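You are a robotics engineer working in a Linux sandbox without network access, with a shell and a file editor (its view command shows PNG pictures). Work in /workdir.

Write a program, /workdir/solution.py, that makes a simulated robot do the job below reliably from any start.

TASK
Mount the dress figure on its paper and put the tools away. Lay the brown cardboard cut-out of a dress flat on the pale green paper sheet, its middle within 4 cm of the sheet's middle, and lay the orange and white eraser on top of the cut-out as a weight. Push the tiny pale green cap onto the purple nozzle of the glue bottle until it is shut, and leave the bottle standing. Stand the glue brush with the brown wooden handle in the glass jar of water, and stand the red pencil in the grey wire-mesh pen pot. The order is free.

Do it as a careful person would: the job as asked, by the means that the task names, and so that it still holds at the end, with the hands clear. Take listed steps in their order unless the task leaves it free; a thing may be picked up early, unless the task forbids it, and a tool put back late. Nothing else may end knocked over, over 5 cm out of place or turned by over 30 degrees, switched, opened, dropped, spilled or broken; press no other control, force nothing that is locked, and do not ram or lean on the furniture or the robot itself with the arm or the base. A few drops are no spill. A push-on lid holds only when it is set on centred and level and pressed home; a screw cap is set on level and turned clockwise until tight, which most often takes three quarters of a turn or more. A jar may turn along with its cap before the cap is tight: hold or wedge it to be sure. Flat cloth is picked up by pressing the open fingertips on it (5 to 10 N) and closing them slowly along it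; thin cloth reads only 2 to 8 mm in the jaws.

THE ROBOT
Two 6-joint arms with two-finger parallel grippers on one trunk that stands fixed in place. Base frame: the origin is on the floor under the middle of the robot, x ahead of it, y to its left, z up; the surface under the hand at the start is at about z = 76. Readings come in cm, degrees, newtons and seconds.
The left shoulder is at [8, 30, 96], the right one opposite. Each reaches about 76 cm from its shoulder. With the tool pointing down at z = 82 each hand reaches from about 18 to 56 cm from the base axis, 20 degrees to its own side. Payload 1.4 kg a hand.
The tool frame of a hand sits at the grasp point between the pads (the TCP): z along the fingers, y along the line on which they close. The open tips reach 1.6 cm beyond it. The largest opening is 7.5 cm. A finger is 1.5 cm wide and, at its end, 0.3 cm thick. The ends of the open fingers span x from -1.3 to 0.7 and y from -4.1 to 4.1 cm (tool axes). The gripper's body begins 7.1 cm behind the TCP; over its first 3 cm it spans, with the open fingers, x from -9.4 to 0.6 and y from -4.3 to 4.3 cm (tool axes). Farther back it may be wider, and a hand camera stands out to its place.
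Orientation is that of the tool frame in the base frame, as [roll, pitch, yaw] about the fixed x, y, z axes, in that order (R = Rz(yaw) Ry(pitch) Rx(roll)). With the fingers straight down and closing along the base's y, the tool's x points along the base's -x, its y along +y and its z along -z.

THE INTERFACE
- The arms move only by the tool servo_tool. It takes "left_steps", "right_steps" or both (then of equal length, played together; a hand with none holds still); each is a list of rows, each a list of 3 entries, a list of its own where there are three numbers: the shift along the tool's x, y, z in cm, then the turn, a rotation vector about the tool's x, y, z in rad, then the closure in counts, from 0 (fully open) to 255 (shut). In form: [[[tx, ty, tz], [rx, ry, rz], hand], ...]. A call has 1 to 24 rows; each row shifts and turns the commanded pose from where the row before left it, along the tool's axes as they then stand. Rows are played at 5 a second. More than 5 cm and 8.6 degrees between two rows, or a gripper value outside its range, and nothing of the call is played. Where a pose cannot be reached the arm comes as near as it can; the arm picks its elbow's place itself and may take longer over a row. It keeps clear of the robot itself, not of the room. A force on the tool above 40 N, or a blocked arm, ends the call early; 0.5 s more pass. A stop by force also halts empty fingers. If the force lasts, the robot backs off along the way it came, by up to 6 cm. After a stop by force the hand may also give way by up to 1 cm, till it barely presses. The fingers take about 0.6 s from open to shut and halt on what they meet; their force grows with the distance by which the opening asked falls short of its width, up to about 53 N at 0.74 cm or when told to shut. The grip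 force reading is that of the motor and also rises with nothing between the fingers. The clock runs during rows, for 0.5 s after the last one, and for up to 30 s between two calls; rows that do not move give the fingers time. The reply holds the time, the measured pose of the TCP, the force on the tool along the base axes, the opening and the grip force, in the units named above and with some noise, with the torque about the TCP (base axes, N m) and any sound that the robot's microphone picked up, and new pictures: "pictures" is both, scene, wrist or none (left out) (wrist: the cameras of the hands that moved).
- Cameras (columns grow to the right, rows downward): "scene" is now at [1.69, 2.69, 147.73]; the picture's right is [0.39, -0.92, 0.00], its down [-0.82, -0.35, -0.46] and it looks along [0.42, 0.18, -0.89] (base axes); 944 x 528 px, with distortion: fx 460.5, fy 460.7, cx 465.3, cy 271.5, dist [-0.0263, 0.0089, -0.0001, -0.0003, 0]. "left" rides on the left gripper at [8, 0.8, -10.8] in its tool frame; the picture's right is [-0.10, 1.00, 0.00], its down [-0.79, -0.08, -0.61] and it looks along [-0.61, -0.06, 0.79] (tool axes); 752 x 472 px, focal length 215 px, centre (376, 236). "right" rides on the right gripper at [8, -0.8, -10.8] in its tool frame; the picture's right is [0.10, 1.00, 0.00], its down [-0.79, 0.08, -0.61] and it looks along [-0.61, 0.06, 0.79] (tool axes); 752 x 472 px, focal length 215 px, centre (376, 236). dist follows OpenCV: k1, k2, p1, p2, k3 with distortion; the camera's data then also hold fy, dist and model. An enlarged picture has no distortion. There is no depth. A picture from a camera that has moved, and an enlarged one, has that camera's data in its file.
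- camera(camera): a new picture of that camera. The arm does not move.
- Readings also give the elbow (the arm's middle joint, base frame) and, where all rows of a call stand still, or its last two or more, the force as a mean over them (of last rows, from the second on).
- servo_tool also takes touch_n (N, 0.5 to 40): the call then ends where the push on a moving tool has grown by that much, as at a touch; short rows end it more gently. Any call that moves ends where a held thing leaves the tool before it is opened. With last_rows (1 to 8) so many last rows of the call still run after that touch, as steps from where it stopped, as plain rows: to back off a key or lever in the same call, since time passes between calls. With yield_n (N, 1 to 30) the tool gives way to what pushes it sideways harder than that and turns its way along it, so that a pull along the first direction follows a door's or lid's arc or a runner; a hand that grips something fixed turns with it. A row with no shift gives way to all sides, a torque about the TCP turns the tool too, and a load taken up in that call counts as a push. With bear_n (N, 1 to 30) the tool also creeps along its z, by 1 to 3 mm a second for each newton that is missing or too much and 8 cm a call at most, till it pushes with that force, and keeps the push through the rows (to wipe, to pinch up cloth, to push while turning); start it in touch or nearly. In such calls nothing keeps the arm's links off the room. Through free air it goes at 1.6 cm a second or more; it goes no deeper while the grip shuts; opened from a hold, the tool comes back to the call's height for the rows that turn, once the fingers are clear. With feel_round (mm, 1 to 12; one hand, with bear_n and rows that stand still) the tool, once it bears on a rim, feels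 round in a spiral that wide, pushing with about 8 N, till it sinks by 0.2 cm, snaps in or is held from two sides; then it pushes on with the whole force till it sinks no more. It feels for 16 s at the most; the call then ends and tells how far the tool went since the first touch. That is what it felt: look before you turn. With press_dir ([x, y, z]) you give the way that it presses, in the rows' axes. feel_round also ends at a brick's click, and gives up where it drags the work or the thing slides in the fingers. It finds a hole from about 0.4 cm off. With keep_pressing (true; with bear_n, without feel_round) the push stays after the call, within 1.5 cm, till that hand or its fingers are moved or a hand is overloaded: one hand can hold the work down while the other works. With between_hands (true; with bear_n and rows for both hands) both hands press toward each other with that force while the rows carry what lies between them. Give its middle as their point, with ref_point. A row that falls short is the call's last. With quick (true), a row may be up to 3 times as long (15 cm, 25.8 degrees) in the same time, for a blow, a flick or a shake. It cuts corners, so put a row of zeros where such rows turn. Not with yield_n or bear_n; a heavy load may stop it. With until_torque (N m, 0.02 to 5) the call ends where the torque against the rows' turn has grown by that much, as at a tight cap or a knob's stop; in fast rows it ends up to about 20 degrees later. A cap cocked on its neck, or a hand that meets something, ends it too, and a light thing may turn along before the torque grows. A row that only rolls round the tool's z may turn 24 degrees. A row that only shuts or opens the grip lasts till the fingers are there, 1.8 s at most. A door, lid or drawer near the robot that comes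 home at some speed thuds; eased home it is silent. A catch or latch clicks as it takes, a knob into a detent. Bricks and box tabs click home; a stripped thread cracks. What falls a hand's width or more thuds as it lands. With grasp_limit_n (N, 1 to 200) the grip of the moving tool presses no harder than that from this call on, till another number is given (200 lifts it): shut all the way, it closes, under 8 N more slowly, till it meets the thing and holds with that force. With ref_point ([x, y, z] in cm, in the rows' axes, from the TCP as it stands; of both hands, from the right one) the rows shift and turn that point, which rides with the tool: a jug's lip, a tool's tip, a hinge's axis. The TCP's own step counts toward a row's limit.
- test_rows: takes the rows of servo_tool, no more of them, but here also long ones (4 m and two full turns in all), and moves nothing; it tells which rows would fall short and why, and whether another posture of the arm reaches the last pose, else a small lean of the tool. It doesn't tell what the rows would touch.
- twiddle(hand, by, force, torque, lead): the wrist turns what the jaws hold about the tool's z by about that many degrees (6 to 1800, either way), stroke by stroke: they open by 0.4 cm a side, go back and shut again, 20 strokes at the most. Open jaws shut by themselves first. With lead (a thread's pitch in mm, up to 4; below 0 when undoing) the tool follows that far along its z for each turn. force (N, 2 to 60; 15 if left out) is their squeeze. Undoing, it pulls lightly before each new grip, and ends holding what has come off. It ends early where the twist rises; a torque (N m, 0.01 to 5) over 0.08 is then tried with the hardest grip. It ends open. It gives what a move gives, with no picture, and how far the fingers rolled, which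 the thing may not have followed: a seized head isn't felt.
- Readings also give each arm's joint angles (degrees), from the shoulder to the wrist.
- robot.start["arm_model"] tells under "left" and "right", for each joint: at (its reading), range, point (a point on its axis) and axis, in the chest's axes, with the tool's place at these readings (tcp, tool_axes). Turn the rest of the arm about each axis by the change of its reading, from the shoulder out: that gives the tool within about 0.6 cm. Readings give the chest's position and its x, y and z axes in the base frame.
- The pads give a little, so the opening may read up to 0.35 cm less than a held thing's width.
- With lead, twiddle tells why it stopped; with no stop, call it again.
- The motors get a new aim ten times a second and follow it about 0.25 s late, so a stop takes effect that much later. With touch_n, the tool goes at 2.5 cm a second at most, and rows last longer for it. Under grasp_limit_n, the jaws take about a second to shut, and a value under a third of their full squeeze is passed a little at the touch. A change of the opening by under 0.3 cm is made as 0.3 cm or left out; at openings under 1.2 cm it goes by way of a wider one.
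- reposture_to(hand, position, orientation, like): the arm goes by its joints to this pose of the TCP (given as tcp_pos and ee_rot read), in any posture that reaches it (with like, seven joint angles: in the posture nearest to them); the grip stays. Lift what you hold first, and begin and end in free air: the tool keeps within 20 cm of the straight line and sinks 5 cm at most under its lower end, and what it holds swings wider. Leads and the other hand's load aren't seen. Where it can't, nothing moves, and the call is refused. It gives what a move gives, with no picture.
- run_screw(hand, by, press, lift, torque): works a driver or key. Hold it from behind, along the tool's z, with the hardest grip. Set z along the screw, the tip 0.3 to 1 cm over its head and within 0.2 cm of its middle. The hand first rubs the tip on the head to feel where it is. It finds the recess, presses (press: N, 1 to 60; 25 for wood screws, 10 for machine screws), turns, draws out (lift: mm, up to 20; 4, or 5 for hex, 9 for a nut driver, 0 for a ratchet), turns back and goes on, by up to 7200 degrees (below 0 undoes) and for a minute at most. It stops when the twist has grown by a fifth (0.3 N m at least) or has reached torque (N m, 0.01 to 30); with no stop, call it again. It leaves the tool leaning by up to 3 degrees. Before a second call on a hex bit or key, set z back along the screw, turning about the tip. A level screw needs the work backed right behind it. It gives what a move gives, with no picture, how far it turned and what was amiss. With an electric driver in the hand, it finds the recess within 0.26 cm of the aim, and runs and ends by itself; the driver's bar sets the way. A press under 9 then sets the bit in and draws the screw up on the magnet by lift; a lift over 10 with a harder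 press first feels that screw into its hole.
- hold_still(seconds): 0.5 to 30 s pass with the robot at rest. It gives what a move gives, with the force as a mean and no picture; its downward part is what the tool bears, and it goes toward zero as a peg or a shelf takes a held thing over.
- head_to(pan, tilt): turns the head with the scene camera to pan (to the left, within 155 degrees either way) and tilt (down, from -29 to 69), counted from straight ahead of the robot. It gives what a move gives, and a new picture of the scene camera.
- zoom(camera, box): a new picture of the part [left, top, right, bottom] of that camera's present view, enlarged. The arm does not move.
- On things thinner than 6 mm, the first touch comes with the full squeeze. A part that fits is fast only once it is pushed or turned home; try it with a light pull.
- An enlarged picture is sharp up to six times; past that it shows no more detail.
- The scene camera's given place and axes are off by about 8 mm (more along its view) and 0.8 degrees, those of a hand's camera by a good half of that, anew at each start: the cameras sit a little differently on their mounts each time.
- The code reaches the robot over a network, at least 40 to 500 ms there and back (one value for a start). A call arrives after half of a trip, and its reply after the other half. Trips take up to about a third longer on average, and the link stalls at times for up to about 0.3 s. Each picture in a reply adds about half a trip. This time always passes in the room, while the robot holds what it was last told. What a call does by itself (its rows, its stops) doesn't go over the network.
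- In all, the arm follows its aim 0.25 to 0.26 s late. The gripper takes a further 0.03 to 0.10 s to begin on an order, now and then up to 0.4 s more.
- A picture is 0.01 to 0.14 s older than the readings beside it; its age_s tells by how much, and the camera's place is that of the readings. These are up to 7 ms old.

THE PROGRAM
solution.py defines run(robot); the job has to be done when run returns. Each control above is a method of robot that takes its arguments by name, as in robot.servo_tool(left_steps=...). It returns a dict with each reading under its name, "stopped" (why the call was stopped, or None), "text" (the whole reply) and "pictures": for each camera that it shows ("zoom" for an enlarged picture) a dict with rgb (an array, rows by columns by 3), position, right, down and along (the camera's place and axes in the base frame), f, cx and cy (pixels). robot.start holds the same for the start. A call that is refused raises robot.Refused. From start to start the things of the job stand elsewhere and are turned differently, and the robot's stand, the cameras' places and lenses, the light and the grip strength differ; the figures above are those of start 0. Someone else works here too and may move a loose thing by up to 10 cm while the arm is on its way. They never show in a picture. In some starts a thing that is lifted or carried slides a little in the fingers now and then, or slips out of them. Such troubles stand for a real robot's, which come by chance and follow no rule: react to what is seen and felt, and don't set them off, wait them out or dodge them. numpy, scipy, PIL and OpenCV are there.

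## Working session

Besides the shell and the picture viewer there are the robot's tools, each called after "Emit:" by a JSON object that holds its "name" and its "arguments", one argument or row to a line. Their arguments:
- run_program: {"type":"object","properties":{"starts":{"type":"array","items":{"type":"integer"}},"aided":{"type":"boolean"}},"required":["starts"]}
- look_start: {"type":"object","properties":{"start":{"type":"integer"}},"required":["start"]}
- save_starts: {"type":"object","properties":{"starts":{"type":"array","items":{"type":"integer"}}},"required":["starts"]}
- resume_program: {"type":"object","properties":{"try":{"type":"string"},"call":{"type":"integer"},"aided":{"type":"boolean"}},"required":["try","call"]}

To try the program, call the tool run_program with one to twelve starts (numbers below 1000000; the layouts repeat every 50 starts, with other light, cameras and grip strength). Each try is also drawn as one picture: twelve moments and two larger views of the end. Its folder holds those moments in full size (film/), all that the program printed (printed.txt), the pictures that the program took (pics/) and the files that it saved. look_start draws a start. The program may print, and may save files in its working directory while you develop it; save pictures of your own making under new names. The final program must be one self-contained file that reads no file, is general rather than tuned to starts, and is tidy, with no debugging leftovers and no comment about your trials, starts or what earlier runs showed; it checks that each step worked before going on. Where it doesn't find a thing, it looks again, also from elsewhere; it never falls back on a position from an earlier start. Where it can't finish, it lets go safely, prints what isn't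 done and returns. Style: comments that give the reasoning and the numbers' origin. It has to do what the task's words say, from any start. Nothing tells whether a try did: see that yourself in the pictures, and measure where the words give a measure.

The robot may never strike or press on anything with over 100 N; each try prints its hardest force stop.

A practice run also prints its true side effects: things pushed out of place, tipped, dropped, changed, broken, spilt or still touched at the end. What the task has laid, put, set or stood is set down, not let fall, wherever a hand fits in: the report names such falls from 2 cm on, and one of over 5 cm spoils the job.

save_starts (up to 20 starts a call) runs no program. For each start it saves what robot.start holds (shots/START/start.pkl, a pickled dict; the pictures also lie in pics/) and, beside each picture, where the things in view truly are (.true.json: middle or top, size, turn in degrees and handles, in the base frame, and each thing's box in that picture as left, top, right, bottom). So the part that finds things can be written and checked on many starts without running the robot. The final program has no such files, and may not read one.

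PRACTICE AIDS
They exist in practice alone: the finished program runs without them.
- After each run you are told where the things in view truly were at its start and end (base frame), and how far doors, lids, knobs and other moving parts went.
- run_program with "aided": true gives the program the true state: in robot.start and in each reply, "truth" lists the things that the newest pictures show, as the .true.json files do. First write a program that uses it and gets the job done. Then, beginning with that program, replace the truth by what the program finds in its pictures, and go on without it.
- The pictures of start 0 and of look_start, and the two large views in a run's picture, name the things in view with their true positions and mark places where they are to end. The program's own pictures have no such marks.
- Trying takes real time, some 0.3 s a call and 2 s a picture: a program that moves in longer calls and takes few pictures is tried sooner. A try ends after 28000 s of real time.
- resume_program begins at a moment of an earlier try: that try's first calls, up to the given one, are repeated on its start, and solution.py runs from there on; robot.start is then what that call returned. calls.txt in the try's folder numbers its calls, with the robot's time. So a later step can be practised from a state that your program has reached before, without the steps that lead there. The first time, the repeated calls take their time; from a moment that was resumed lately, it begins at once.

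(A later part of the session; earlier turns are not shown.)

```bash
cd /workdir; cat dev/parts/20_calib.py; cat dev/ed.py; cat dev/t_plan.py
```

```text
# ---------------------------------------------------------------- pictures and calibration

def log_colours(rgb):
    """Three log levels for each pixel: lightness, green against red and blue, and red against blue."""
    red, green, blue = np.moveaxis(np.log(blur(rgb.astype(np.float32), 0.7) + 8), -1, 0)
    return np.stack([(red + green + blue) / 3, green - (red + blue) / 2, red - blue], -1)


def table_white(rgb, levels):
    """The white table's levels: it is the least green of what is bright, as the sheet is nearly as bright."""
    peak = rgb[::5, ::5].max(-1)
    bright = levels[::5, ::5][peak <= max(249, peak.min())]
    bright = bright[bright[:, 0] >= np.percentile(bright[:, 0], 65)]
    return np.median(bright[bright[:, 1] <= np.median(bright[:, 1])], 0)


# How much a pixel is of a colour, from its levels less the table's. Shadows change the lightness only.
COLOURS = {
    # Where a black hand may hide the sheet there is no telling, or its rim would pass for the sheet's.
    "sheet": lambda light, green, warm: np.where(
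        light > -1.05, ramp(green, 0.01, 0.13) * ramp(np.abs(warm + 0.13), 0.33, 0.18), np.nan),
    "mint": lambda light, green, warm: ramp(green, 0.005, 0.09) * ramp(warm, 0.3, 0.15) * ramp(light, -1.6, -1.2),
    "label": lambda light, green, warm: ramp(green, 0.04, 0.15) * ramp(light, -0.5, -0.9) * ramp(warm, 0.2, 0.05),
    "brown": lambda light, green, warm: (ramp(warm, 0.08, 0.45) * ramp(warm, 1.1, 0.8)
                                         * ramp(np.abs(green - 0.04), 0.2, 0.1)),
    # Glare pales orange to salmon, which is as warm as cardboard but less green.
    "orange": lambda light, green, warm: ramp(green, -0.22, -0.1) * np.maximum(
        ramp(warm, 0.45, 1.2), ramp(warm, 0.1, 0.4) * ramp(green, 0.0, -0.04)),
    "red": lambda light, green, warm: ramp(green, -0.03, -0.28) * ramp(warm, 0.1, 0.4),
    "purple": lambda light, green, warm: ramp(green, -0.02, -0.17) * ramp(warm, 0.3, 0.1) * ramp(light, -0.3, -0.8),
    "grey": lambda light, green, warm: (ramp(light, 0.3, -1.1) * ramp(light, -2.0, -1.5)
                                        * ramp(np.hypot(2 * green, warm), 0.4, 0.22)),
    "bare": lambda light, green, warm: ((np.hypot(2 * green, warm) < 0.17) & (light > -0.8)
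                                        & (blur(np.abs(light - blur(light, 3.0)), 1.5) < 0.04)),
}


class View:
    """A picture without distortion. `place` gives the camera's pose as now calibrated."""

    def __init__(self, picture, place, arm=None, white=None):
        self.rgb, self.place, self.arm = picture["rgb"], place, arm
        if arm:
            self.motors, self.sag = arm.motors, np.zeros(6)
        self.f = np.array([picture["f"], picture.get("fy", picture["f"])], float)
        self.c = np.array([picture["cx"], picture["cy"]], float)
        self.size = np.array(self.rgb.shape[1::-1])
        if np.any(picture.get("dist", 0)):
            K = np.array([[self.f[0], 0, self.c[0]], [0, self.f[1], self.c[1]], [0, 0, 1]])
            self.rgb = cv2.undistort(self.rgb, K, np.array(picture["dist"], float))
        self.levels, self.maps = log_colours(self.rgb), {}
        self.white = table_white(self.rgb, self.levels) if white is None else white
        self.update()

    def update(self):
        self.p, self.R = self.place(self)

    def image(self, local):
        """The pixels of points given in the camera's axes."""
        return local[..., :2] / np.maximum(local[..., 2:], 1e-3) * self.f + self.c

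    def project(self, points):
        return self.image((np.asarray(points) - self.p) @ self.R)

    def local_rays(self, pixels):
        xy = (np.asarray(pixels, float) - self.c) / self.f
        return np.concatenate([xy, np.ones_like(xy[..., :1])], -1)

    def hit(self, pixels, z):
        """Where the pixels' rays meet the height z."""
        rays = self.local_rays(pixels) @ self.R.T
        return self.p + rays * ((z - self.p[2]) / np.minimum(rays[..., 2], -1e-3))[..., None]

    def holds(self, pixels, margin=0):
        return np.all((pixels >= margin) & (pixels <= self.size - 1 - margin), -1)

    def pixels(self):
        return np.stack(np.meshgrid(np.arange(self.size[0]), np.arange(self.size[1])), -1)

    def colour(self, name):
        """A map of how much each pixel is of one of the COLOURS."""
        if name not in self.maps:
            self.maps[name] = COLOURS[name](*np.moveaxis(self.levels - self.white, -1, 0)).astype(np.float32)
            if name == "sheet":         # nor behind the robot's plate, which may shine as brightly as the table
                behind = [self.hit(self.pixels(), z)[..., 0] < EDGE + 0.5 for z in PLATE_LEVELS]
                self.maps[name][np.any(behind, 0)] = np.nan
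        return self.maps[name]

    def veiled(self, centres, radii):
        """A copy that is blank wherever one of the spheres would be seen."""
        rays, ways = unit(self.local_rays(self.pixels()[2::4, 2::4]) @ self.R.T), centres - self.p
        covered = np.any(rays @ ways.T > np.sqrt(np.maximum(norm(ways) ** 2 - radii**2, 0)), -1)
        other = copy.copy(self)
        other.levels, other.maps = self.levels.copy(), {}
        other.levels[cv2.resize(np.uint8(covered), self.size.tolist()) > 0] = np.nan
        return other


def camera_pose(picture):
    u, _, vt = np.linalg.svd(np.column_stack([picture[k] for k in ("right", "down", "along")]))
    return np.array(picture["position"], float), u @ vt


def sample(image, pixels, border=0.0):
    """Bilinear samples of an image at an array of pixels of any shape."""
    flat = np.clip(pixels, -9999, 9999).reshape(-1, 2).astype(np.float32)
    padded = np.resize(flat, (-(-len(flat) // 1024), 1024, 2))      # remap limits a side's length
    out = cv2.remap(image, padded, None, cv2.INTER_LINEAR, borderValue=(border,) * 4)
    return out.reshape((-1,) + image.shape[2:])[:len(flat)].reshape(pixels.shape[:-1] + image.shape[2:])


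def blur(image, sigma):
    return cv2.GaussianBlur(image, (0, 0), sigma)


def texture(rgb):
    """Band-passed log colour, which the cameras' gains and casts drop out of."""
    level = np.log(rgb.astype(np.float32) + 25)
    return blur(level, 1.0) - blur(level, 4.0)


def fingertip(view, due):
    """The pixel of a fingertip due near `due`: the top of the dark wedge that rises from below."""
    offsets = np.stack(np.meshgrid(np.arange(-16, 16, 0.25), np.arange(-14, 24, 0.25)), -1)
    level = sample(view.rgb.mean(-1, dtype=np.float32), due + offsets)
    dark, light = np.percentile(level[-20:], 15), np.median(level[:30])
    labels, _ = ndimage.label(level < (dark + light) / 2)
    rows, columns = np.nonzero(labels == np.bincount(labels[-1], minlength=2)[1:].argmax() + 1)
    if light < 2 * dark or len(rows) == 0 or rows.min() == 0:
        return None
    top = rows < rows.min() + 6
    return due + offsets[rows.min(), 0] + [0.25 * columns[top].mean(), 0]


class Calibration:
    """Finds where the hands and cameras truly are.

    The hands lie several degrees from their readings: each joint has an offset and each arm's
    base a shift. Corners seen by the scene camera are found again in the hands' pictures, and one
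    bundle adjustment fits these errors, the cameras' mounts and the corners' heights to them.
    The fingertips, which a hand's camera always sees, tie its mount to the hand.
    """

    # x holds the scene camera's shift and turn, then for each arm six joint offsets, the base's shift
    # and the camera's shift and turn. Their spreads follow the errors that the interface states.
    SPREAD = np.r_[[0.7, 0.7, 1.2], rad([0.5] * 3),
                   np.tile(np.r_[rad([0.8, 0.6, 1, 2.5, 2.5, 2.5]), 0.7, 0.4, 0.4, [0.6] * 3, rad([0.3] * 3)], 2)]
    SAG = rad(0.17)                     # backlash and bending: each picture's own error in each joint
    PATCH = 11                          # half the side of a matched patch, in pixels
    TIPS = np.array([[0.57, -3.93, 1.6], [0.57, 3.93, 1.6]])    # the open fingers' ends, tool axes

    def __init__(self, arms):
        self.arms, self.x = arms, np.zeros(len(self.SPREAD))
        self.sightings, self.tips = [], []

    def first(self, arm):
        return 6 + 15 * self.arms.index(arm)

    def share(self, arm, x=None):
        return (self.x if x is None else x)[self.first(arm):][:15]

    def scene_pose(self, given, x=None):
        x = self.x if x is None else x
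        return given[0] + given[1] @ x[:3], given[1] @ rot(x[3:6])

    def mount(self, arm, x=None):
        share = self.share(arm, x)
        return arm.mount[0] + share[9:12], arm.mount[1] @ rot(share[12:])

    def hand_camera_pose(self, arm, motors, x=None):
        share = self.share(arm, x)
        p, R = arm.nominal.pose(motors + share[:6])
        shift, axes = self.mount(arm, x)
        return p + share[6:9] + R @ shift, R @ axes

    def set_reference(self, view, given):
        """Picks the landmarks: strong corners in the part of the table that the arms reach."""
        self.reference, self.given = view, given
        tex = texture(view.rgb)
        strength = sum(cv2.cornerMinEigenVal(tex[..., k], 5) for k in range(3))
        ground = view.hit(view.pixels(), TABLE)
        strength *= (ground[..., 0] > 20) & (norm(ground[..., :2]) < 105) & view.holds(view.pixels(), 12)
        peaks = np.argwhere((strength == cv2.dilate(strength, np.ones((9, 9)))) & (strength > 2e-4))
        self.corners = peaks[np.argsort(-strength[tuple(peaks.T)])][:300, ::-1].astype(float)
        self.heights = np.full(len(self.corners), 0.1)

    def landmarks(self, x, heights):
        p, R = self.scene_pose(self.given, x)
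        rays = self.reference.local_rays(self.corners) @ R.T
        return p + rays * ((TABLE + heights - p[2]) / rays[:, 2])[:, None]

    def match(self, view, reach):
        """Finds the landmarks in a hand's picture, within `reach` pixels of where they are due."""
        expected = texture(sample(self.reference.rgb, self.reference.project(view.hit(view.pixels(), TABLE))))
        seen, r = texture(view.rgb), self.PATCH
        flat = self.reference.hit(self.corners, TABLE)
        sources, due = view.project(flat), view.project(self.landmarks(self.x, self.heights))
        # Past 3.5 camera heights the table is seen too flatly; the gripper fills the lower middle.
        usable = (view.holds(sources, r + 1) & view.holds(due, r + 2)
                  & (norm(flat - view.p) < 3.5 * (view.p[2] - TABLE))
                  & ~((due[:, 1] > view.c[1] - 20) & (np.abs(due[:, 0] - view.c[0]) < 180)))
        ids, pixels = [], []
        for i in np.flatnonzero(usable):
            u, v = np.rint(sources[i]).astype(int)
            left, top = np.maximum(np.rint(due[i]).astype(int) - r - reach, 0)
            window = seen[top:top + 2 * (r + reach) + 1, left:left + 2 * (r + reach) + 1]
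            fit = cv2.matchTemplate(window, expected[v - r:v + r + 1, u - r:u + r + 1], cv2.TM_CCOEFF_NORMED)
            _, best, _, (a, b) = cv2.minMaxLoc(fit)
            if best > 0.65 and 0 < a < fit.shape[1] - 1 and 0 < b < fit.shape[0] - 1:
                before, after = fit[[b, b - 1], [a - 1, a]], fit[[b, b + 1], [a + 1, a]]
                fraction = 0.5 * (before - after) / (before + after - 2 * best - 1e-9)
                ids.append(i)
                pixels.append(fraction + [left + a + r, top + b + r] + sources[i] - [u, v])
        return np.array(ids, int), np.reshape(pixels, (-1, 2))

    def agreeing(self, view, ids, pixels):
        """Keeps the matches that one turn of the camera, of under 12 degrees, explains."""
        due = unit(self.landmarks(self.x, self.heights)[ids] - view.p)
        seen = unit(view.local_rays(pixels) @ view.R.T)
        best = np.zeros(len(ids), bool)
        for pair in np.random.default_rng(0).integers(max(len(ids), 1), size=(150 * (len(ids) > 5), 2)):
            if due[pair[0]] @ due[pair[1]] < 0.99:
                guess = Rotation.align_vectors(due[pair], seen[pair])[0]
                close = norm(guess.apply(seen) - due) < 0.03
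                if guess.magnitude() < rad(12) and close.sum() > best.sum():
                    best = close
        return ids[best], pixels[best]

    def find_tips(self, views):
        """Notes each fingertip's pixel, as the median over pictures with different backgrounds."""
        self.tips = []
        for arm, tip in itertools.product(self.arms, self.TIPS):
            own = [view for view in views if view.arm is arm]
            due = own[0].image((tip - arm.mount[0]) @ arm.mount[1])
            found = [pixel for pixel in (fingertip(view, due) for view in own) if pixel is not None]
            if found:
                self.tips.append((own[0], tip, np.median(found, 0)))

    def fit(self, views):
        """A wide search for the landmarks, then two narrow ones as the estimate settles."""
        self.find_tips(views)
        for reach, slack in ((40, 6.0), (10, 2.0), (4, 0.8)):
            self.sightings = []
            for view in views:
                found = self.match(view, reach)
                self.sightings.append((view, *(self.agreeing(view, *found) if reach > 10 else found)))
            self.adjust(slack)
        for arm in self.arms:
            arm.offset, arm.chain.base = self.share(arm)[:6], arm.nominal.base + self.share(arm)[6:9]

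    def misses(self, x, heights):
        """Pixel errors of all sightings of landmarks, then of the fingertips."""
        landmarks, out = self.landmarks(x, heights), []
        for view, ids, pixels in self.sightings:
            p, R = self.hand_camera_pose(view.arm, view.motors + view.sag, x)
            out.append(view.image((landmarks[ids] - p) @ R) - pixels)
        for view, tip, pixel in self.tips:
            shift, axes = self.mount(view.arm, x)
            out.append(view.image((tip - shift) @ axes) - pixel)
        return np.vstack(out)

    def adjust(self, slack, rounds=7):
        """Gauss-Newton with Cauchy weights, so that moved, tall or mismatched corners drop out."""
        views, ids, _ = zip(*self.sightings)
        ends = np.cumsum([0] + [len(own) for own in ids])
        n, m = len(self.x), len(self.heights)
        for _ in range(rounds):
            miss = self.misses(self.x, self.heights)
            J = np.zeros((len(miss), 2, n + m + 6 * len(views)))
            for k, step in enumerate(np.diag(self.SPREAD * 1e-3)):
                J[..., k] = (self.misses(self.x + step, self.heights) - miss) / step[k]
            rise = (self.misses(self.x, self.heights + 1e-3) - miss) / 1e-3
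            J[np.arange(ends[-1]), :, n + np.concatenate(ids)] = rise[:ends[-1]]
            for k, view in enumerate(views):
                own = J[ends[k]:ends[k + 1]]
                own[..., n + m + 6 * k:][..., :6] = own[..., self.first(view.arm):][..., :6]
            weight = 1 / (slack**2 + norm(miss) ** 2)
            weight[ends[-1]:] = 6.0
            # Most corners lie on the table or on thin things; a few stand well above it.
            over = self.heights - 0.1
            prior = np.r_[self.SPREAD**-2, 1 / (0.3**2 + 2 * over**2), np.full(6 * len(views), self.SAG**-2)]
            values = np.concatenate([self.x, over] + [view.sag for view in views])
            J, weight = J.reshape(-1, J.shape[2]), np.repeat(weight, 2)
            step = np.linalg.solve(J.T @ (J * weight[:, None]) + np.diag(prior),
                                   J.T @ (weight * miss.ravel()) + prior * values)
            self.x, self.heights = self.x - step[:n], self.heights - step[n:n + m]
            for view, change in zip(views, step[n + m:].reshape(-1, 6)):
                view.sag = view.sag - change
        for view in (self.reference, *views):
            view.update()

    def support(self, arm):
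        """How many sightings by this hand's camera the fit meets within 1.5 pixels."""
        landmarks = self.landmarks(self.x, self.heights)
        return sum(int(np.sum(norm(view.project(landmarks[ids]) - pixels) < 1.5))
                   for view, ids, pixels in self.sightings if view.arm is arm)
def sub(f,a,b,n=1):
    s=open('/workdir/dev/parts/'+f).read();assert s.count(a)>=1,(f,a);open('/workdir/dev/parts/'+f,'w').write(s.replace(a,b) if n==0 else s.replace(a,b,n))
def between(f,a,b,new):
    s=open('/workdir/dev/parts/'+f).read();i=s.index(a);j=s.index(b,i) if b else len(s);open('/workdir/dev/parts/'+f,'w').write(s[:i]+new+s[j:])
exec(open('/workdir/dev/replay.py').read())
sys.path.insert(0,'/workdir/dev');from lay import truth
NAME={'sheet':'green paper sheet','cut-out':'cardboard dress cut-out','eraser':'eraser','pencil':'pencil','brush':'glue brush','cap':'glue bottle cap','bottle':'glue bottle','jar':'brush water jar','pot':'pen pot'}
def world(s,W=None):
    T=truth(s)[0];W=W or {n:Thing(n) for n in NAME}
    for n in NAME:
        t=T.get(NAME[n]);w=W[n]
        if t is None: continue
        y=rad(t.get('yaw',0)+(90 if n=='cut-out' else 0));c=np.array(t['centre'],float)
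        if n=='sheet':
            C=np.array(t['corners']);c=C.mean(0);e=max([C[1]-C[0],C[2]-C[1]],key=norm);y=np.arctan2(e[1],e[0])
        w.p=np.r_[(c+heading(np.array(y))*{'eraser':-1.15,'pencil':.4}.get(n,0))[:2],76+w.shape.level];w.R=turn(2,y)@w.shape.rest
    return W
if __name__=='__main__':
  for s in ([int(a) for a in sys.argv[1:]] or range(50)):
    job=Job(Fake(pickle.load(open(f'/workdir/shots/{s}/start.pkl','rb'))));W=world(s,{t.name:t for t in job.things});o=[];t0=time.time()
    def room():
        x,y=np.meshgrid(np.arange(0,100,.5),np.arange(-80,80,.5));P=np.stack([x,y,0*x+76],-1);bare=x>17
        for t in job.things:
            if t.p is None: continue
            L=np.abs((P-t.p)@(t.R@t.shape.rest.T));E=np.abs(np.vstack([e.points for e in t.shape.edges])@t.shape.rest.T).max(0)+1
            bare&=~((L[...,0]<E[0])&(L[...,1]<E[1]))
        for q in truth(s)[1]: bare&=norm((P-q['centre'])[...,:2])>6
        d=np.float32(.5*ndimage.distance_transform_edt(bare));return lambda p:sample(d,2*(p[...,:2]+[0,80]))
    job.scout.room=room
    def drag(t,arm,holds):
        P=tool_at(t.pose,holds);tip=P.p+1.6*P.R[:,:,2];sh=(tip[-1]-tip[0])*[1,1,0];sh-=1.2*unit(sh);Q=arm.chain.solve(P.p,P.R)
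        o.append(f'RAKE {t.name} b{norm((tip[0]-t.p)[:2]):.1f} {arm.side[0]} {sh[:2].round()} t{np.degrees(np.arccos(-P.R[0,2,2])):.0f}>{np.degrees(np.arccos(-P.R[-1,2,2])):.0f} e{np.degrees(Q[0,2]):.0f} g{Space(arm,[x for x in job.things if x is not t],0).gaps(Q)[0].min():.1f}');t.p=t.p+sh
    def pick(step,arm,hold): job.held=step,arm,hold
    def put(step):
        _,arm,hold=job.held;tool=step.release(arm,hold);c=step.plan([arm])[0];t=step.thing
        if c>3 or isinstance(step,SetAside) or len(sys.argv)>1: o.append(f"{type(step).__name__[:5]} {t.name} {arm.side[0]} {c:.1f} t{np.degrees(np.arccos(-tool_at(t.pose,hold).R[2,2])):.0f}>{np.degrees(np.arccos(-tool.R[2,2])):.0f}")
        try:
            sp=job.carrying();g=tool_at(t.pose,hold);Q0=arm.chain.solve(g.p+np.outer([HOVER,1.5],UP),g.R);G=sp.gaps(Q0)[0];q0=Q0[int(G[0]<min(.8,G[1]-.3))];way=sp.route(q0,arm.chain.solve(tool.p+step.rise*UP,tool.R));W_=np.vstack([q0,way]);G,L=sp.gaps(np.linspace(W_[:-1],W_[1:],30))
            if G.min()<.9 or (len(sys.argv)>1 and t.shape.flat): o.append(f'at{(tool.p+tool.R@hold.p)[:2].round(1)} gap{G.min():.1f} low{L.min():.1f} via {arm.chain.pose(way)[0].round().tolist()}')
        except Trouble: o.append(f'NOWAY {t.name} {tool.p} {tool.R[:,2]} {(tool.R@hold.R)[:,0]} {sp.gaps(arm.chain.solve(tool.p+np.outer([0,4,8,11],[1,0,0])+step.rise*UP,tool.R))}')
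        t.p,t.R=tool.p+tool.R@hold.p,tool.R@hold.R;t.laid=True
        if isinstance(step,CapBottle): t.fast=True;t.p=None
    job.rake,job.pick,job.put=drag,pick,put
    for st in job.steps:
        for k in range(4):
            if not st.ready() or st.done(): break
            try: job.work(st)
            except Trouble as e: o.append(f'NONE {st.thing.name}');break
        if not st.done(): o.append('undone '+st.thing.name)
    if o: print(s,' | '.join(o),f'{time.time()-t0:.0f}s',flush=True)
```

Emit:
{"name": "run_program", "arguments": {
  "starts": [27,29],
  "aided": true
}}

```text
start 27: the program ran to its end; ended at 752 s after 389 calls; force stops 0; side effects: none; picture: runs/022_start27/film.png
truly, at the start (base frame, cm): cardboard dress cut-out middle [30.3, -36.3, 76.2], turned 142.0 degrees; green paper sheet middle [15.6, -25.4, 76.2], its own corners [[18.2, -7.5, 76.1], [-2.2, -28.9, 77.0], [13.1, -43.3, 77.4], [33.4, -21.9, 76.1]], 100% lying open; eraser middle [37.0, -49.0, 76.6], turned -32.0 degrees; glue bottle middle [30.9, -7.3, 82.4], turned 80.0 degrees; glue brush middle [45.4, 6.5, 76.6], turned -63.0 degrees; brush water jar middle [46.5, -38.7, 80.4], turned -38.0 degrees; pencil middle [53.1, -14.5, 76.4], turned -27.0 degrees; pen pot middle [46.1, -22.9, 80.9], turned -128.0 degrees; glue bottle cap middle [33.9, -12.7, 77.1], turned -135.0 degrees; cardboard base middle [67.0, 24.7, 76.5], turned -45.0 degrees; photo frame middle [73.6, -29.0, 76.5], turned -135.0 degrees; masking tape roll middle [70.7, -14.1, 76.9], turned -135.0 degrees
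truly, at the end (base frame, cm): cardboard dress cut-out middle [17.3, -25.3, 76.2], turned 110.0 degrees; green paper sheet middle [15.5, -25.5, 76.1], its own corners [[18.1, -7.5, 76.1], [-2.3, -28.9, 77.0], [13.0, -43.3, 77.4], [33.3, -22.0, 76.2]], 100% lying open; eraser middle [20.9, -23.7, 76.9], turned 39.0 degrees; glue bottle middle [30.9, -7.2, 82.4], turned 80.0 degrees; glue brush middle [44.0, -38.2, 85.2], turned -13.0 degrees; brush water jar middle [46.5, -38.7, 80.4], turned -38.0 degrees; pencil middle [45.7, -26.7, 86.1], turned -100.0 degrees; pen pot middle [46.1, -22.9, 80.9], turned -127.0 degrees; rolled paper rose middle [2.5, -71.1, 76.6], turned -135.0 degrees; rolled paper rose middle [7.8, -75.0, 76.6], turned -135.0 degrees; rolled paper rose middle [2.8, -77.1, 76.6], turned -135.0 degrees; wooden star middle [8.5, -82.9, 76.2], turned -95.0 degrees; ruler middle [32.9, -75.3, 76.1], turned -136.0 degrees; wooden heart middle [18.2, -84.0, 76.2], turned -115.0 degrees; glue gun switch middle [36.6, -87.9, 87.0], slid to 0.0 (shut 0.0, open 0.7); glue stick in the gun middle [33.0, -91.4, 87.0], slid to 0.0 (shut 0.0, open 5.2)
truly, parts that move: printer lid turns from 0 (shut) to 105 (open) degrees: -0 at the start, -0 to -0 on the way, -0 at the end; printer print key slides from 0 (shut) to 2 (open) mm: -0 at the start, -0 to -0 on the way, -0 at the end; printer power key slides from 0 (shut) to 2 (open) mm: -0 at the start, -0 to -0 on the way, -0 at the end; glue gun switch slides from 0 (shut) to 7 (open) mm: 0 at the start, 0 to 0 on the way, 0 at the end; glue stick in the gun slides from 0 (shut) to 52 (open) mm: 0 at the start, 0 to 0 on the way, 0 at the end; glue gun trigger slides from 0 (shut) to 11 (open) mm: -0 at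 the start, -0 to -0 on the way, -0 at the end; glue gun stand turns from 0 (shut) to 95 (open) degrees: 0.2 at the start, 0.2 to 0.2 on the way, 0.2 at the end
Not done: lay the cut-out on the sheet; lay the eraser on the cut-out

start 29: the program ran to its end; ended at 591 s after 279 calls; force stops 1, the hardest at 43 N; side effects: none; picture: runs/022_start29/film.png
truly, at the start (base frame, cm): cardboard dress cut-out middle [21.9, -42.9, 76.2], turned -147.0 degrees; green paper sheet middle [12.0, -21.9, 76.2], its own corners [[14.6, -3.9, 76.1], [-5.7, -25.4, 77.0], [9.6, -39.7, 77.4], [29.9, -18.4, 76.1]], 100% lying open; eraser middle [40.4, -49.0, 76.6], turned -130.0 degrees; glue bottle middle [37.8, -8.1, 82.4], turned -159.0 degrees; glue brush middle [59.8, 1.2, 76.6], turned 61.0 degrees; brush water jar middle [32.0, -26.7, 80.4], turned -57.0 degrees; pencil middle [39.7, 2.6, 76.4], turned 120.0 degrees; pen pot middle [43.7, -36.1, 80.9], turned 39.0 degrees; glue bottle cap middle [30.4, -9.2, 77.1], turned -135.0 degrees; cardboard base middle [63.5, 28.2, 76.5], turned -45.0 degrees; photo frame middle [70.1, -25.5, 76.5], turned -135.0 degrees; masking tape roll middle [67.2, -10.6, 76.9], turned -135.0 degrees; printer print key middle [77.2, -47.7, 79.1], slid to -0.0 (shut 0.0, open 0.2); printer cord middle [71.1, -58.9, 76.5]; ruler middle [29.3, -71.8, 76.1], turned -136.0 degrees; lake photo middle [79.9, 14.1, 76.1], its own corners [[78.0, 19.6, 76.0], [74.1, 14.6, 76.0], [81.8, 8.6, 76.0], [85.7, 13.7, 76.0]], 100% lying open
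truly, at the end (base frame, cm): cardboard dress cut-out middle [43.6, -19.9, 76.2], turned 61.0 degrees; green paper sheet middle [15.5, -22.8, 76.4], its own corners [[18.2, -5.0, 76.1], [-2.1, -26.5, 77.0], [13.4, -40.7, 76.8], [32.0, -18.3, 76.5]], 98% lying open; eraser middle [40.4, -49.0, 76.6], turned -130.0 degrees; glue bottle middle [37.8, -8.1, 82.4], turned -159.0 degrees; glue brush middle [32.4, -24.6, 84.3], turned -99.0 degrees; brush water jar middle [32.1, -26.6, 80.4], turned -57.0 degrees; pencil middle [43.8, -37.6, 83.6], turned -83.0 degrees; pen pot middle [43.7, -36.1, 80.9], turned 39.0 degrees; rolled paper rose middle [4.2, -71.4, 76.6], turned -135.0 degrees; rolled paper rose middle [-1.1, -67.5, 76.6], turned -135.0 degrees; wooden star middle [9.8, -76.5, 76.2], turned -125.0 degrees; ruler middle [29.3, -71.8, 76.1], turned -136.0 degrees; rolled paper rose middle [-0.7, -73.5, 76.6], turned -135.0 degrees; wooden star middle [4.9, -79.4, 76.2], turned -95.0 degrees; hot glue gun middle [34.3, -83.1, 82.0], turned 45.0 degrees; glue gun stand middle [37.5, -79.9, 78.6], turned to 0.2 degrees (shut 0.0, open 95.0)
truly, parts that move: printer print key slides from 0 (shut) to 2 (open) mm: -0 at the start, -0 to -0 on the way, -0 at the end; printer power key slides from 0 (shut) to 2 (open) mm: -0 at the start, -0 to -0 on the way, -0 at the end; printer lid turns from 0 (shut) to 105 (open) degrees: -0 at the start, -0 to -0 on the way, -0 at the end; glue gun switch slides from 0 (shut) to 7 (open) mm: 0 at the start, 0 to 0 on the way, 0 at the end; glue gun stand turns from 0 (shut) to 95 (open) degrees: 0.2 at the start, 0.2 to 0.2 on the way, 0.2 at the end; glue gun trigger slides from 0 (shut) to 11 (open) mm: -0 at the start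, -0 to -0 on the way, -0 at the end; glue stick in the gun slides from 0 (shut) to 52 (open) mm: 0 at the start, 0 to 0 on the way, 0 at the end
Looking again: stopped in row 8 (right hand): the held thing left the tool; the commanded pose is now the meas
Looking again: stopped in row 20 (right hand): the force on the tool passed its limit at 43 N (the readings ar
Looking again: there is no clear way
Looking again: there is no clear way
Looking again: there is no clear way
Looking again: there is no clear way
Not done: lay the cut-out on the sheet; lay the eraser on the cut-out
```

```bash
cd /workdir; cut -c1-260 runs/022_start27/debug.txt | head -120
```

```text
21    spot bottle 11 True 0.65/0.43 [30.3 -6.6 76. ] ([30.9, -7.3, 82.4], 80.0, 0)
21    spot pot 11 True 0.80/0.76 [ 45.82 -22.78  76.  ] ([46.1, -22.9, 80.9], -128.0, 0)
21    spot jar 11 True 0.62/0.51 [ 46.27 -38.58  76.  ] ([46.5, -38.7, 80.4], -38.0, 0)
21    spot sheet 11 True 0.43/0.41 [ 15.31 -25.44  76.  ] ([15.6, -25.4, 76.2], None, None)
21    spot cut-out 11 True 0.92/0.85 [ 29.98 -36.31  76.  ] ([30.3, -36.3, 76.2], 142.0, 0)
21    spot eraser 11 True 0.78/0.65 [ 36.07 -48.48  76.6 ] ([37.0, -49.0, 76.6], -32.0, 0)
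21    spot pencil 11 True 0.97/0.91 [ 53.56 -14.56  76.4 ] ([53.1, -14.5, 76.4], -27.0, 0)
21    spot brush 11 True 0.96/0.88 [45.09  6.75 76.6 ] ([45.4, 6.5, 76.6], -63.0, 1)
21    spot cap 11 True 0.92/0.83 [ 33.63 -12.59  76.  ] 0.68/0.47 [87.78 20.18 76.75] ([33.9, -12.7, 77.1], -135.0, 0)
26    spot sheet 12 True 0.39/0.41 [ 15.44 -25.41  76.  ] ([15.6, -25.4, 76.2], None, None)
26  plan MountFigure cut-out 9.3 right
26  plan SetAside cut-out 3.3 right
30    spot cut-out hand True 0.97/0.94 [ 29.68 -36.42  76.  ] ([30.3, -36.3, 76.2], 142.0, 0)
30   measure cut-out True
35 lifted cut-out r tilt0 w3.05 bel [ 29.67 -36.42  80.35] true ([30.3, -36.2, 80.5], 142.0, 0) tgt None
39 over cut-out r tilt1 w3.02 bel [42.1   0.15 79.82] true ([42.5, 0.2, 79.4], -149.0, 4) tgt None
49    spot cut-out 1 True 0.92/0.86 [42.01  0.2  76.  ] ([42.3, 0.1, 76.2], -150.0, 0)
49  plan MountFigure cut-out 2.8 right
53    spot cut-out hand True 0.90/0.91 [41.82  0.05 76.  ] ([42.3, 0.1, 76.2], -150.0, 0)
53   measure cut-out True
58 lifted cut-out r tilt10 w1.23 bel [41.91 -0.24 79.88] true ([42.3, -0.1, 79.9], -150.0, 1) tgt (array([ 15.44, -25.41,  76.  ]), ([15.6, -25.4, 76.2], None, None))
61    remains sheet nan
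61   measure sheet False
63    spot sheet 1 True 0.37/0.29 [ 15.44 -25.22  76.  ] ([15.6, -25.4, 76.2], None, None)
65    remains sheet nan
65   measure sheet False
65 over cut-out r tilt10 w1.23 bel [ 16.59 -25.13  77.56] true ([17.5, -25.1, 77.7], 109.0, 1) tgt (array([ 15.44, -25.22,  76.  ]), ([15.6, -25.4, 76.2], None, None))
71    remains sheet nan
76    spot sheet 1 True 0.42/0.41 [ 15.44 -25.41  76.  ] ([15.5, -25.5, 76.1], None, None)
76    spot cut-out 1 True 0.49/0.48 [ 16.86 -25.32  76.  ] ([17.4, -25.3, 76.3], 110.0, 0)
76  plan WeighDown eraser 2.8 right
80    spot eraser hand True 1.00/1.00 [ 35.75 -48.2   76.6 ] ([37.0, -49.0, 76.6], -32.0, 0)
80   measure eraser True
84 lifted eraser r tilt20 w2.16 bel [ 35.85 -48.16  80.72] true ([37.1, -48.9, 80.6], -32.0, 0) tgt (array([ 16.86, -25.32,  76.  ]), ([17.4, -25.3, 76.3], 110.0, 0))
87    spot cut-out hand False 0.35/0.28 [ 16.45 -25.32  76.  ] ([17.4, -25.3, 76.3], 110.0, 0)
88    remains cut-out nan
88   measure cut-out False
90    spot cut-out 1 True 0.49/0.48 [ 16.86 -25.28  76.  ] ([17.4, -25.3, 76.3], 110.0, 0)
92    spot cut-out hand False 0.35/0.31 [ 16.71 -25.43  76.  ] ([17.4, -25.3, 76.3], 110.0, 0)
93    remains cut-out nan
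93   measure cut-out False
93 over eraser r tilt20 w2.16 bel [ 19.59 -24.19  78.34] true ([21.1, -23.5, 78.0], 39.0, 2) tgt (array([ 16.86, -25.28,  76.  ]), ([17.4, -25.3, 76.3], 110.0, 0))
98    remains cut-out nan
103    spot cut-out 1 False 0.31/0.29 [ 16.9  -25.36  76.  ] ([17.3, -25.3, 76.2], 110.0, 0)
103    spot eraser 1 True 0.94/0.81 [ 19.66 -24.56  76.6 ] ([20.9, -23.7, 76.9], 39.0, 0)
121    spot cut-out 11 False 0.25/0.17 [44.3 25.  76. ] ([17.3, -25.3, 76.2], 110.0, 0)
121    spot cut-out 11 False 0.31/0.23 [98.15  8.05 76.  ] ([17.3, -25.3, 76.2], 110.0, 0)
139    spot cut-out 11 False 0.24/0.15 [45.5  26.69 76.  ] ([17.3, -25.3, 76.2], 110.0, 0)
139    spot cut-out 11 False 0.30/0.23 [98.23  8.2  76.  ] ([17.3, -25.3, 76.2], 110.0, 0)
139  plan CapBottle cap 0.8 right
143    spot cap hand True 0.93/0.90 [ 33.44 -12.5   76.  ] 0.93/0.64 [ 32.42 -12.39  76.75] ([33.9, -12.7, 77.1], -135.0, 0)
143   measure cap True
147 lifted cap r tilt0 w1.34 bel [ 33.28 -12.44  80.44] true ([33.8, -12.6, 81.8], -103.0, 1) tgt (array([30.3, -6.6, 76. ]), ([30.9, -7.3, 82.4], 80.0, 0))
150    spot bottle hand True 0.79/0.68 [30.6  -7.13 76.  ] ([30.9, -7.3, 82.4], 80.0, 0)
150   measure bottle True
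150 over cap r tilt0 w1.34 bel [30.34 -6.56 90.19] true ([30.8, -6.7, 91.6], -106.0, 1) tgt (array([30.6 , -7.13, 76.  ]), ([30.9, -7.3, 82.4], 80.0, 0))
160    spot bottle 1 True 0.51/0.37 [30.82 -7.2  76.  ] ([30.9, -7.2, 82.4], 80.0, 0)
178    spot cut-out 11 False 0.28/0.21 [45.95 26.88 76.  ] ([17.3, -25.3, 76.2], 110.0, 0)
178    spot cut-out 11 False 0.30/0.22 [98.34  8.13 76.  ] ([17.3, -25.3, 76.2], 110.0, 0)
196    spot cut-out 11 False 0.23/0.16 [44.04 24.78 76.  ] ([17.3, -25.3, 76.2], 110.0, 0)
196    spot cut-out 11 False 0.32/0.24 [97.93  7.98 76.  ] ([17.3, -25.3, 76.2], 110.0, 0)
196  plan StandIn pencil 0.9 right
200    spot pencil hand True 0.98/0.94 [ 53.5  -14.62  76.4 ] ([53.1, -14.5, 76.4], -27.0, 0)
200   measure pencil True
205 lifted pencil r tilt20 w0.56 bel [ 53.33 -14.85  80.38] true ([52.9, -14.5, 80.2], -27.0, 17) tgt (array([ 45.82, -22.78,  76.  ]), ([46.1, -22.9, 80.9], -128.0, 0))
210   SLID pencil [ 4.32 -0.01 -0.6 ] [-0. 36.  0.]
216    remains pot 1.0
216   measure pot True
216 over pencil r tilt24 w0.56 bel [ 45.91 -22.18  97.32] true ([45.7, -25.4, 95.6], -100.0, 47) tgt (array([ 45.82, -22.78,  76.  ]), ([46.1, -22.9, 80.9], -128.0, 0))
222    remains pot 1.05
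227    spot pencil 1 False 0.15/0.12 [ 44.72 -23.44  84.79] ([45.7, -26.7, 86.1], -100.0, 9)
245    spot cut-out 11 False 0.23/0.15 [43.7  24.51 76.  ] ([17.3, -25.3, 76.2], 110.0, 0)
245    spot cut-out 11 False 0.30/0.23 [98.26  8.05 76.  ] ([17.3, -25.3, 76.2], 110.0, 0)
245    spot pencil 11 True 0.40/0.33 [ 46.47 -22.51  84.19] ([45.7, -26.7, 86.1], -100.0, 9)
263    spot cut-out 11 False 0.27/0.16 [48.43 28.38 76.  ] ([17.3, -25.3, 76.2], 110.0, 0)
263    spot cut-out 11 False 0.28/0.20 [98.3   7.86 76.  ] ([17.3, -25.3, 76.2], 110.0, 0)
263  plan StandIn brush inf None
263  plan SetAside brush 0.3 left
267    spot brush hand True 0.98/0.87 [45.12  6.56 76.6 ] ([45.4, 6.5, 76.6], -63.0, 1)
267   measure brush True
273 lifted brush l tilt0 w0.64 bel [44.9   6.77 80.13] true ([45.2, 6.6, 80.0], -62.0, 3) tgt None
276 over brush l tilt0 w0.64 bel [41.77 -4.12 80.45] true ([41.9, -4.2, 80.1], -60.0, 6) tgt None
286    spot brush 1 True 0.96/0.87 [41.78 -3.97 76.6 ] ([42.1, -4.2, 76.5], -60.0, 9)
304    spot cut-out 11 False 0.20/0.14 [43.66 24.36 76.  ] ([17.3, -25.3, 76.2], 110.0, 0)
304    spot cut-out 11 False 0.31/0.23 [62.04 18.96 76.  ] ([17.3, -25.3, 76.2], 110.0, 0)
322    spot cut-out 11 False 0.22/0.14 [43.48 24.29 76.  ] ([17.3, -25.3, 76.2], 110.0, 0)
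322    spot cut-out 11 False 0.31/0.23 [98.26  8.16 76.  ] ([17.3, -25.3, 76.2], 110.0, 0)
322  plan StandIn brush 0.3 right
326    spot brush hand True 0.93/0.84 [41.81 -4.38 76.6 ] ([42.1, -4.2, 76.5], -60.0, 9)
326   measure brush True
331 lifted brush r tilt20 w0.62 bel [41.64 -4.7  80.54] true ([42.0, -4.4, 80.3], -59.0, 9) tgt (array([ 46.27, -38.58,  76.  ]), ([46.5, -38.7, 80.4], -38.0, 0))
335   SLID brush [2.36 0.   3.98] [-0. 45.  0.]
340    remains jar 0.98
340   measure jar True
340 over brush r tilt29 w0.59 bel [ 45.23 -37.92  96.43] true ([45.2, -37.9, 97.3], -31.0, 90) tgt (array([ 46.27, -38.58,  76.  ]), ([46.5, -38.7, 80.4], -38.0, 0))
348    remains jar 0.95
353    spot brush 1 True 0.72/0.59 [ 44.32 -38.35  84.66] ([44.0, -38.2, 85.2], -13.0, 97)
371    spot cut-out 11 False 0.27/0.20 [45.35 26.46 76.  ] ([17.3, -25.3, 76.2], 110.0, 0)
371    spot cut-out 11 False 0.34/0.25 [63.28 24.7  76.  ] ([17.3, -25.3, 76.2], 110.0, 0)
389    spot cut-out 11 False 0.24/0.16 [43.74 24.74 76.  ] ([17.3, -25.3, 76.2], 110.0, 0)
389    spot cut-out 11 False 0.31/0.22 [100.51   5.61  76.  ] ([17.3, -25.3, 76.2], 110.0, 0)
389 Not done: lay the cut-out on the sheet; lay the eraser on the cut-out
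```

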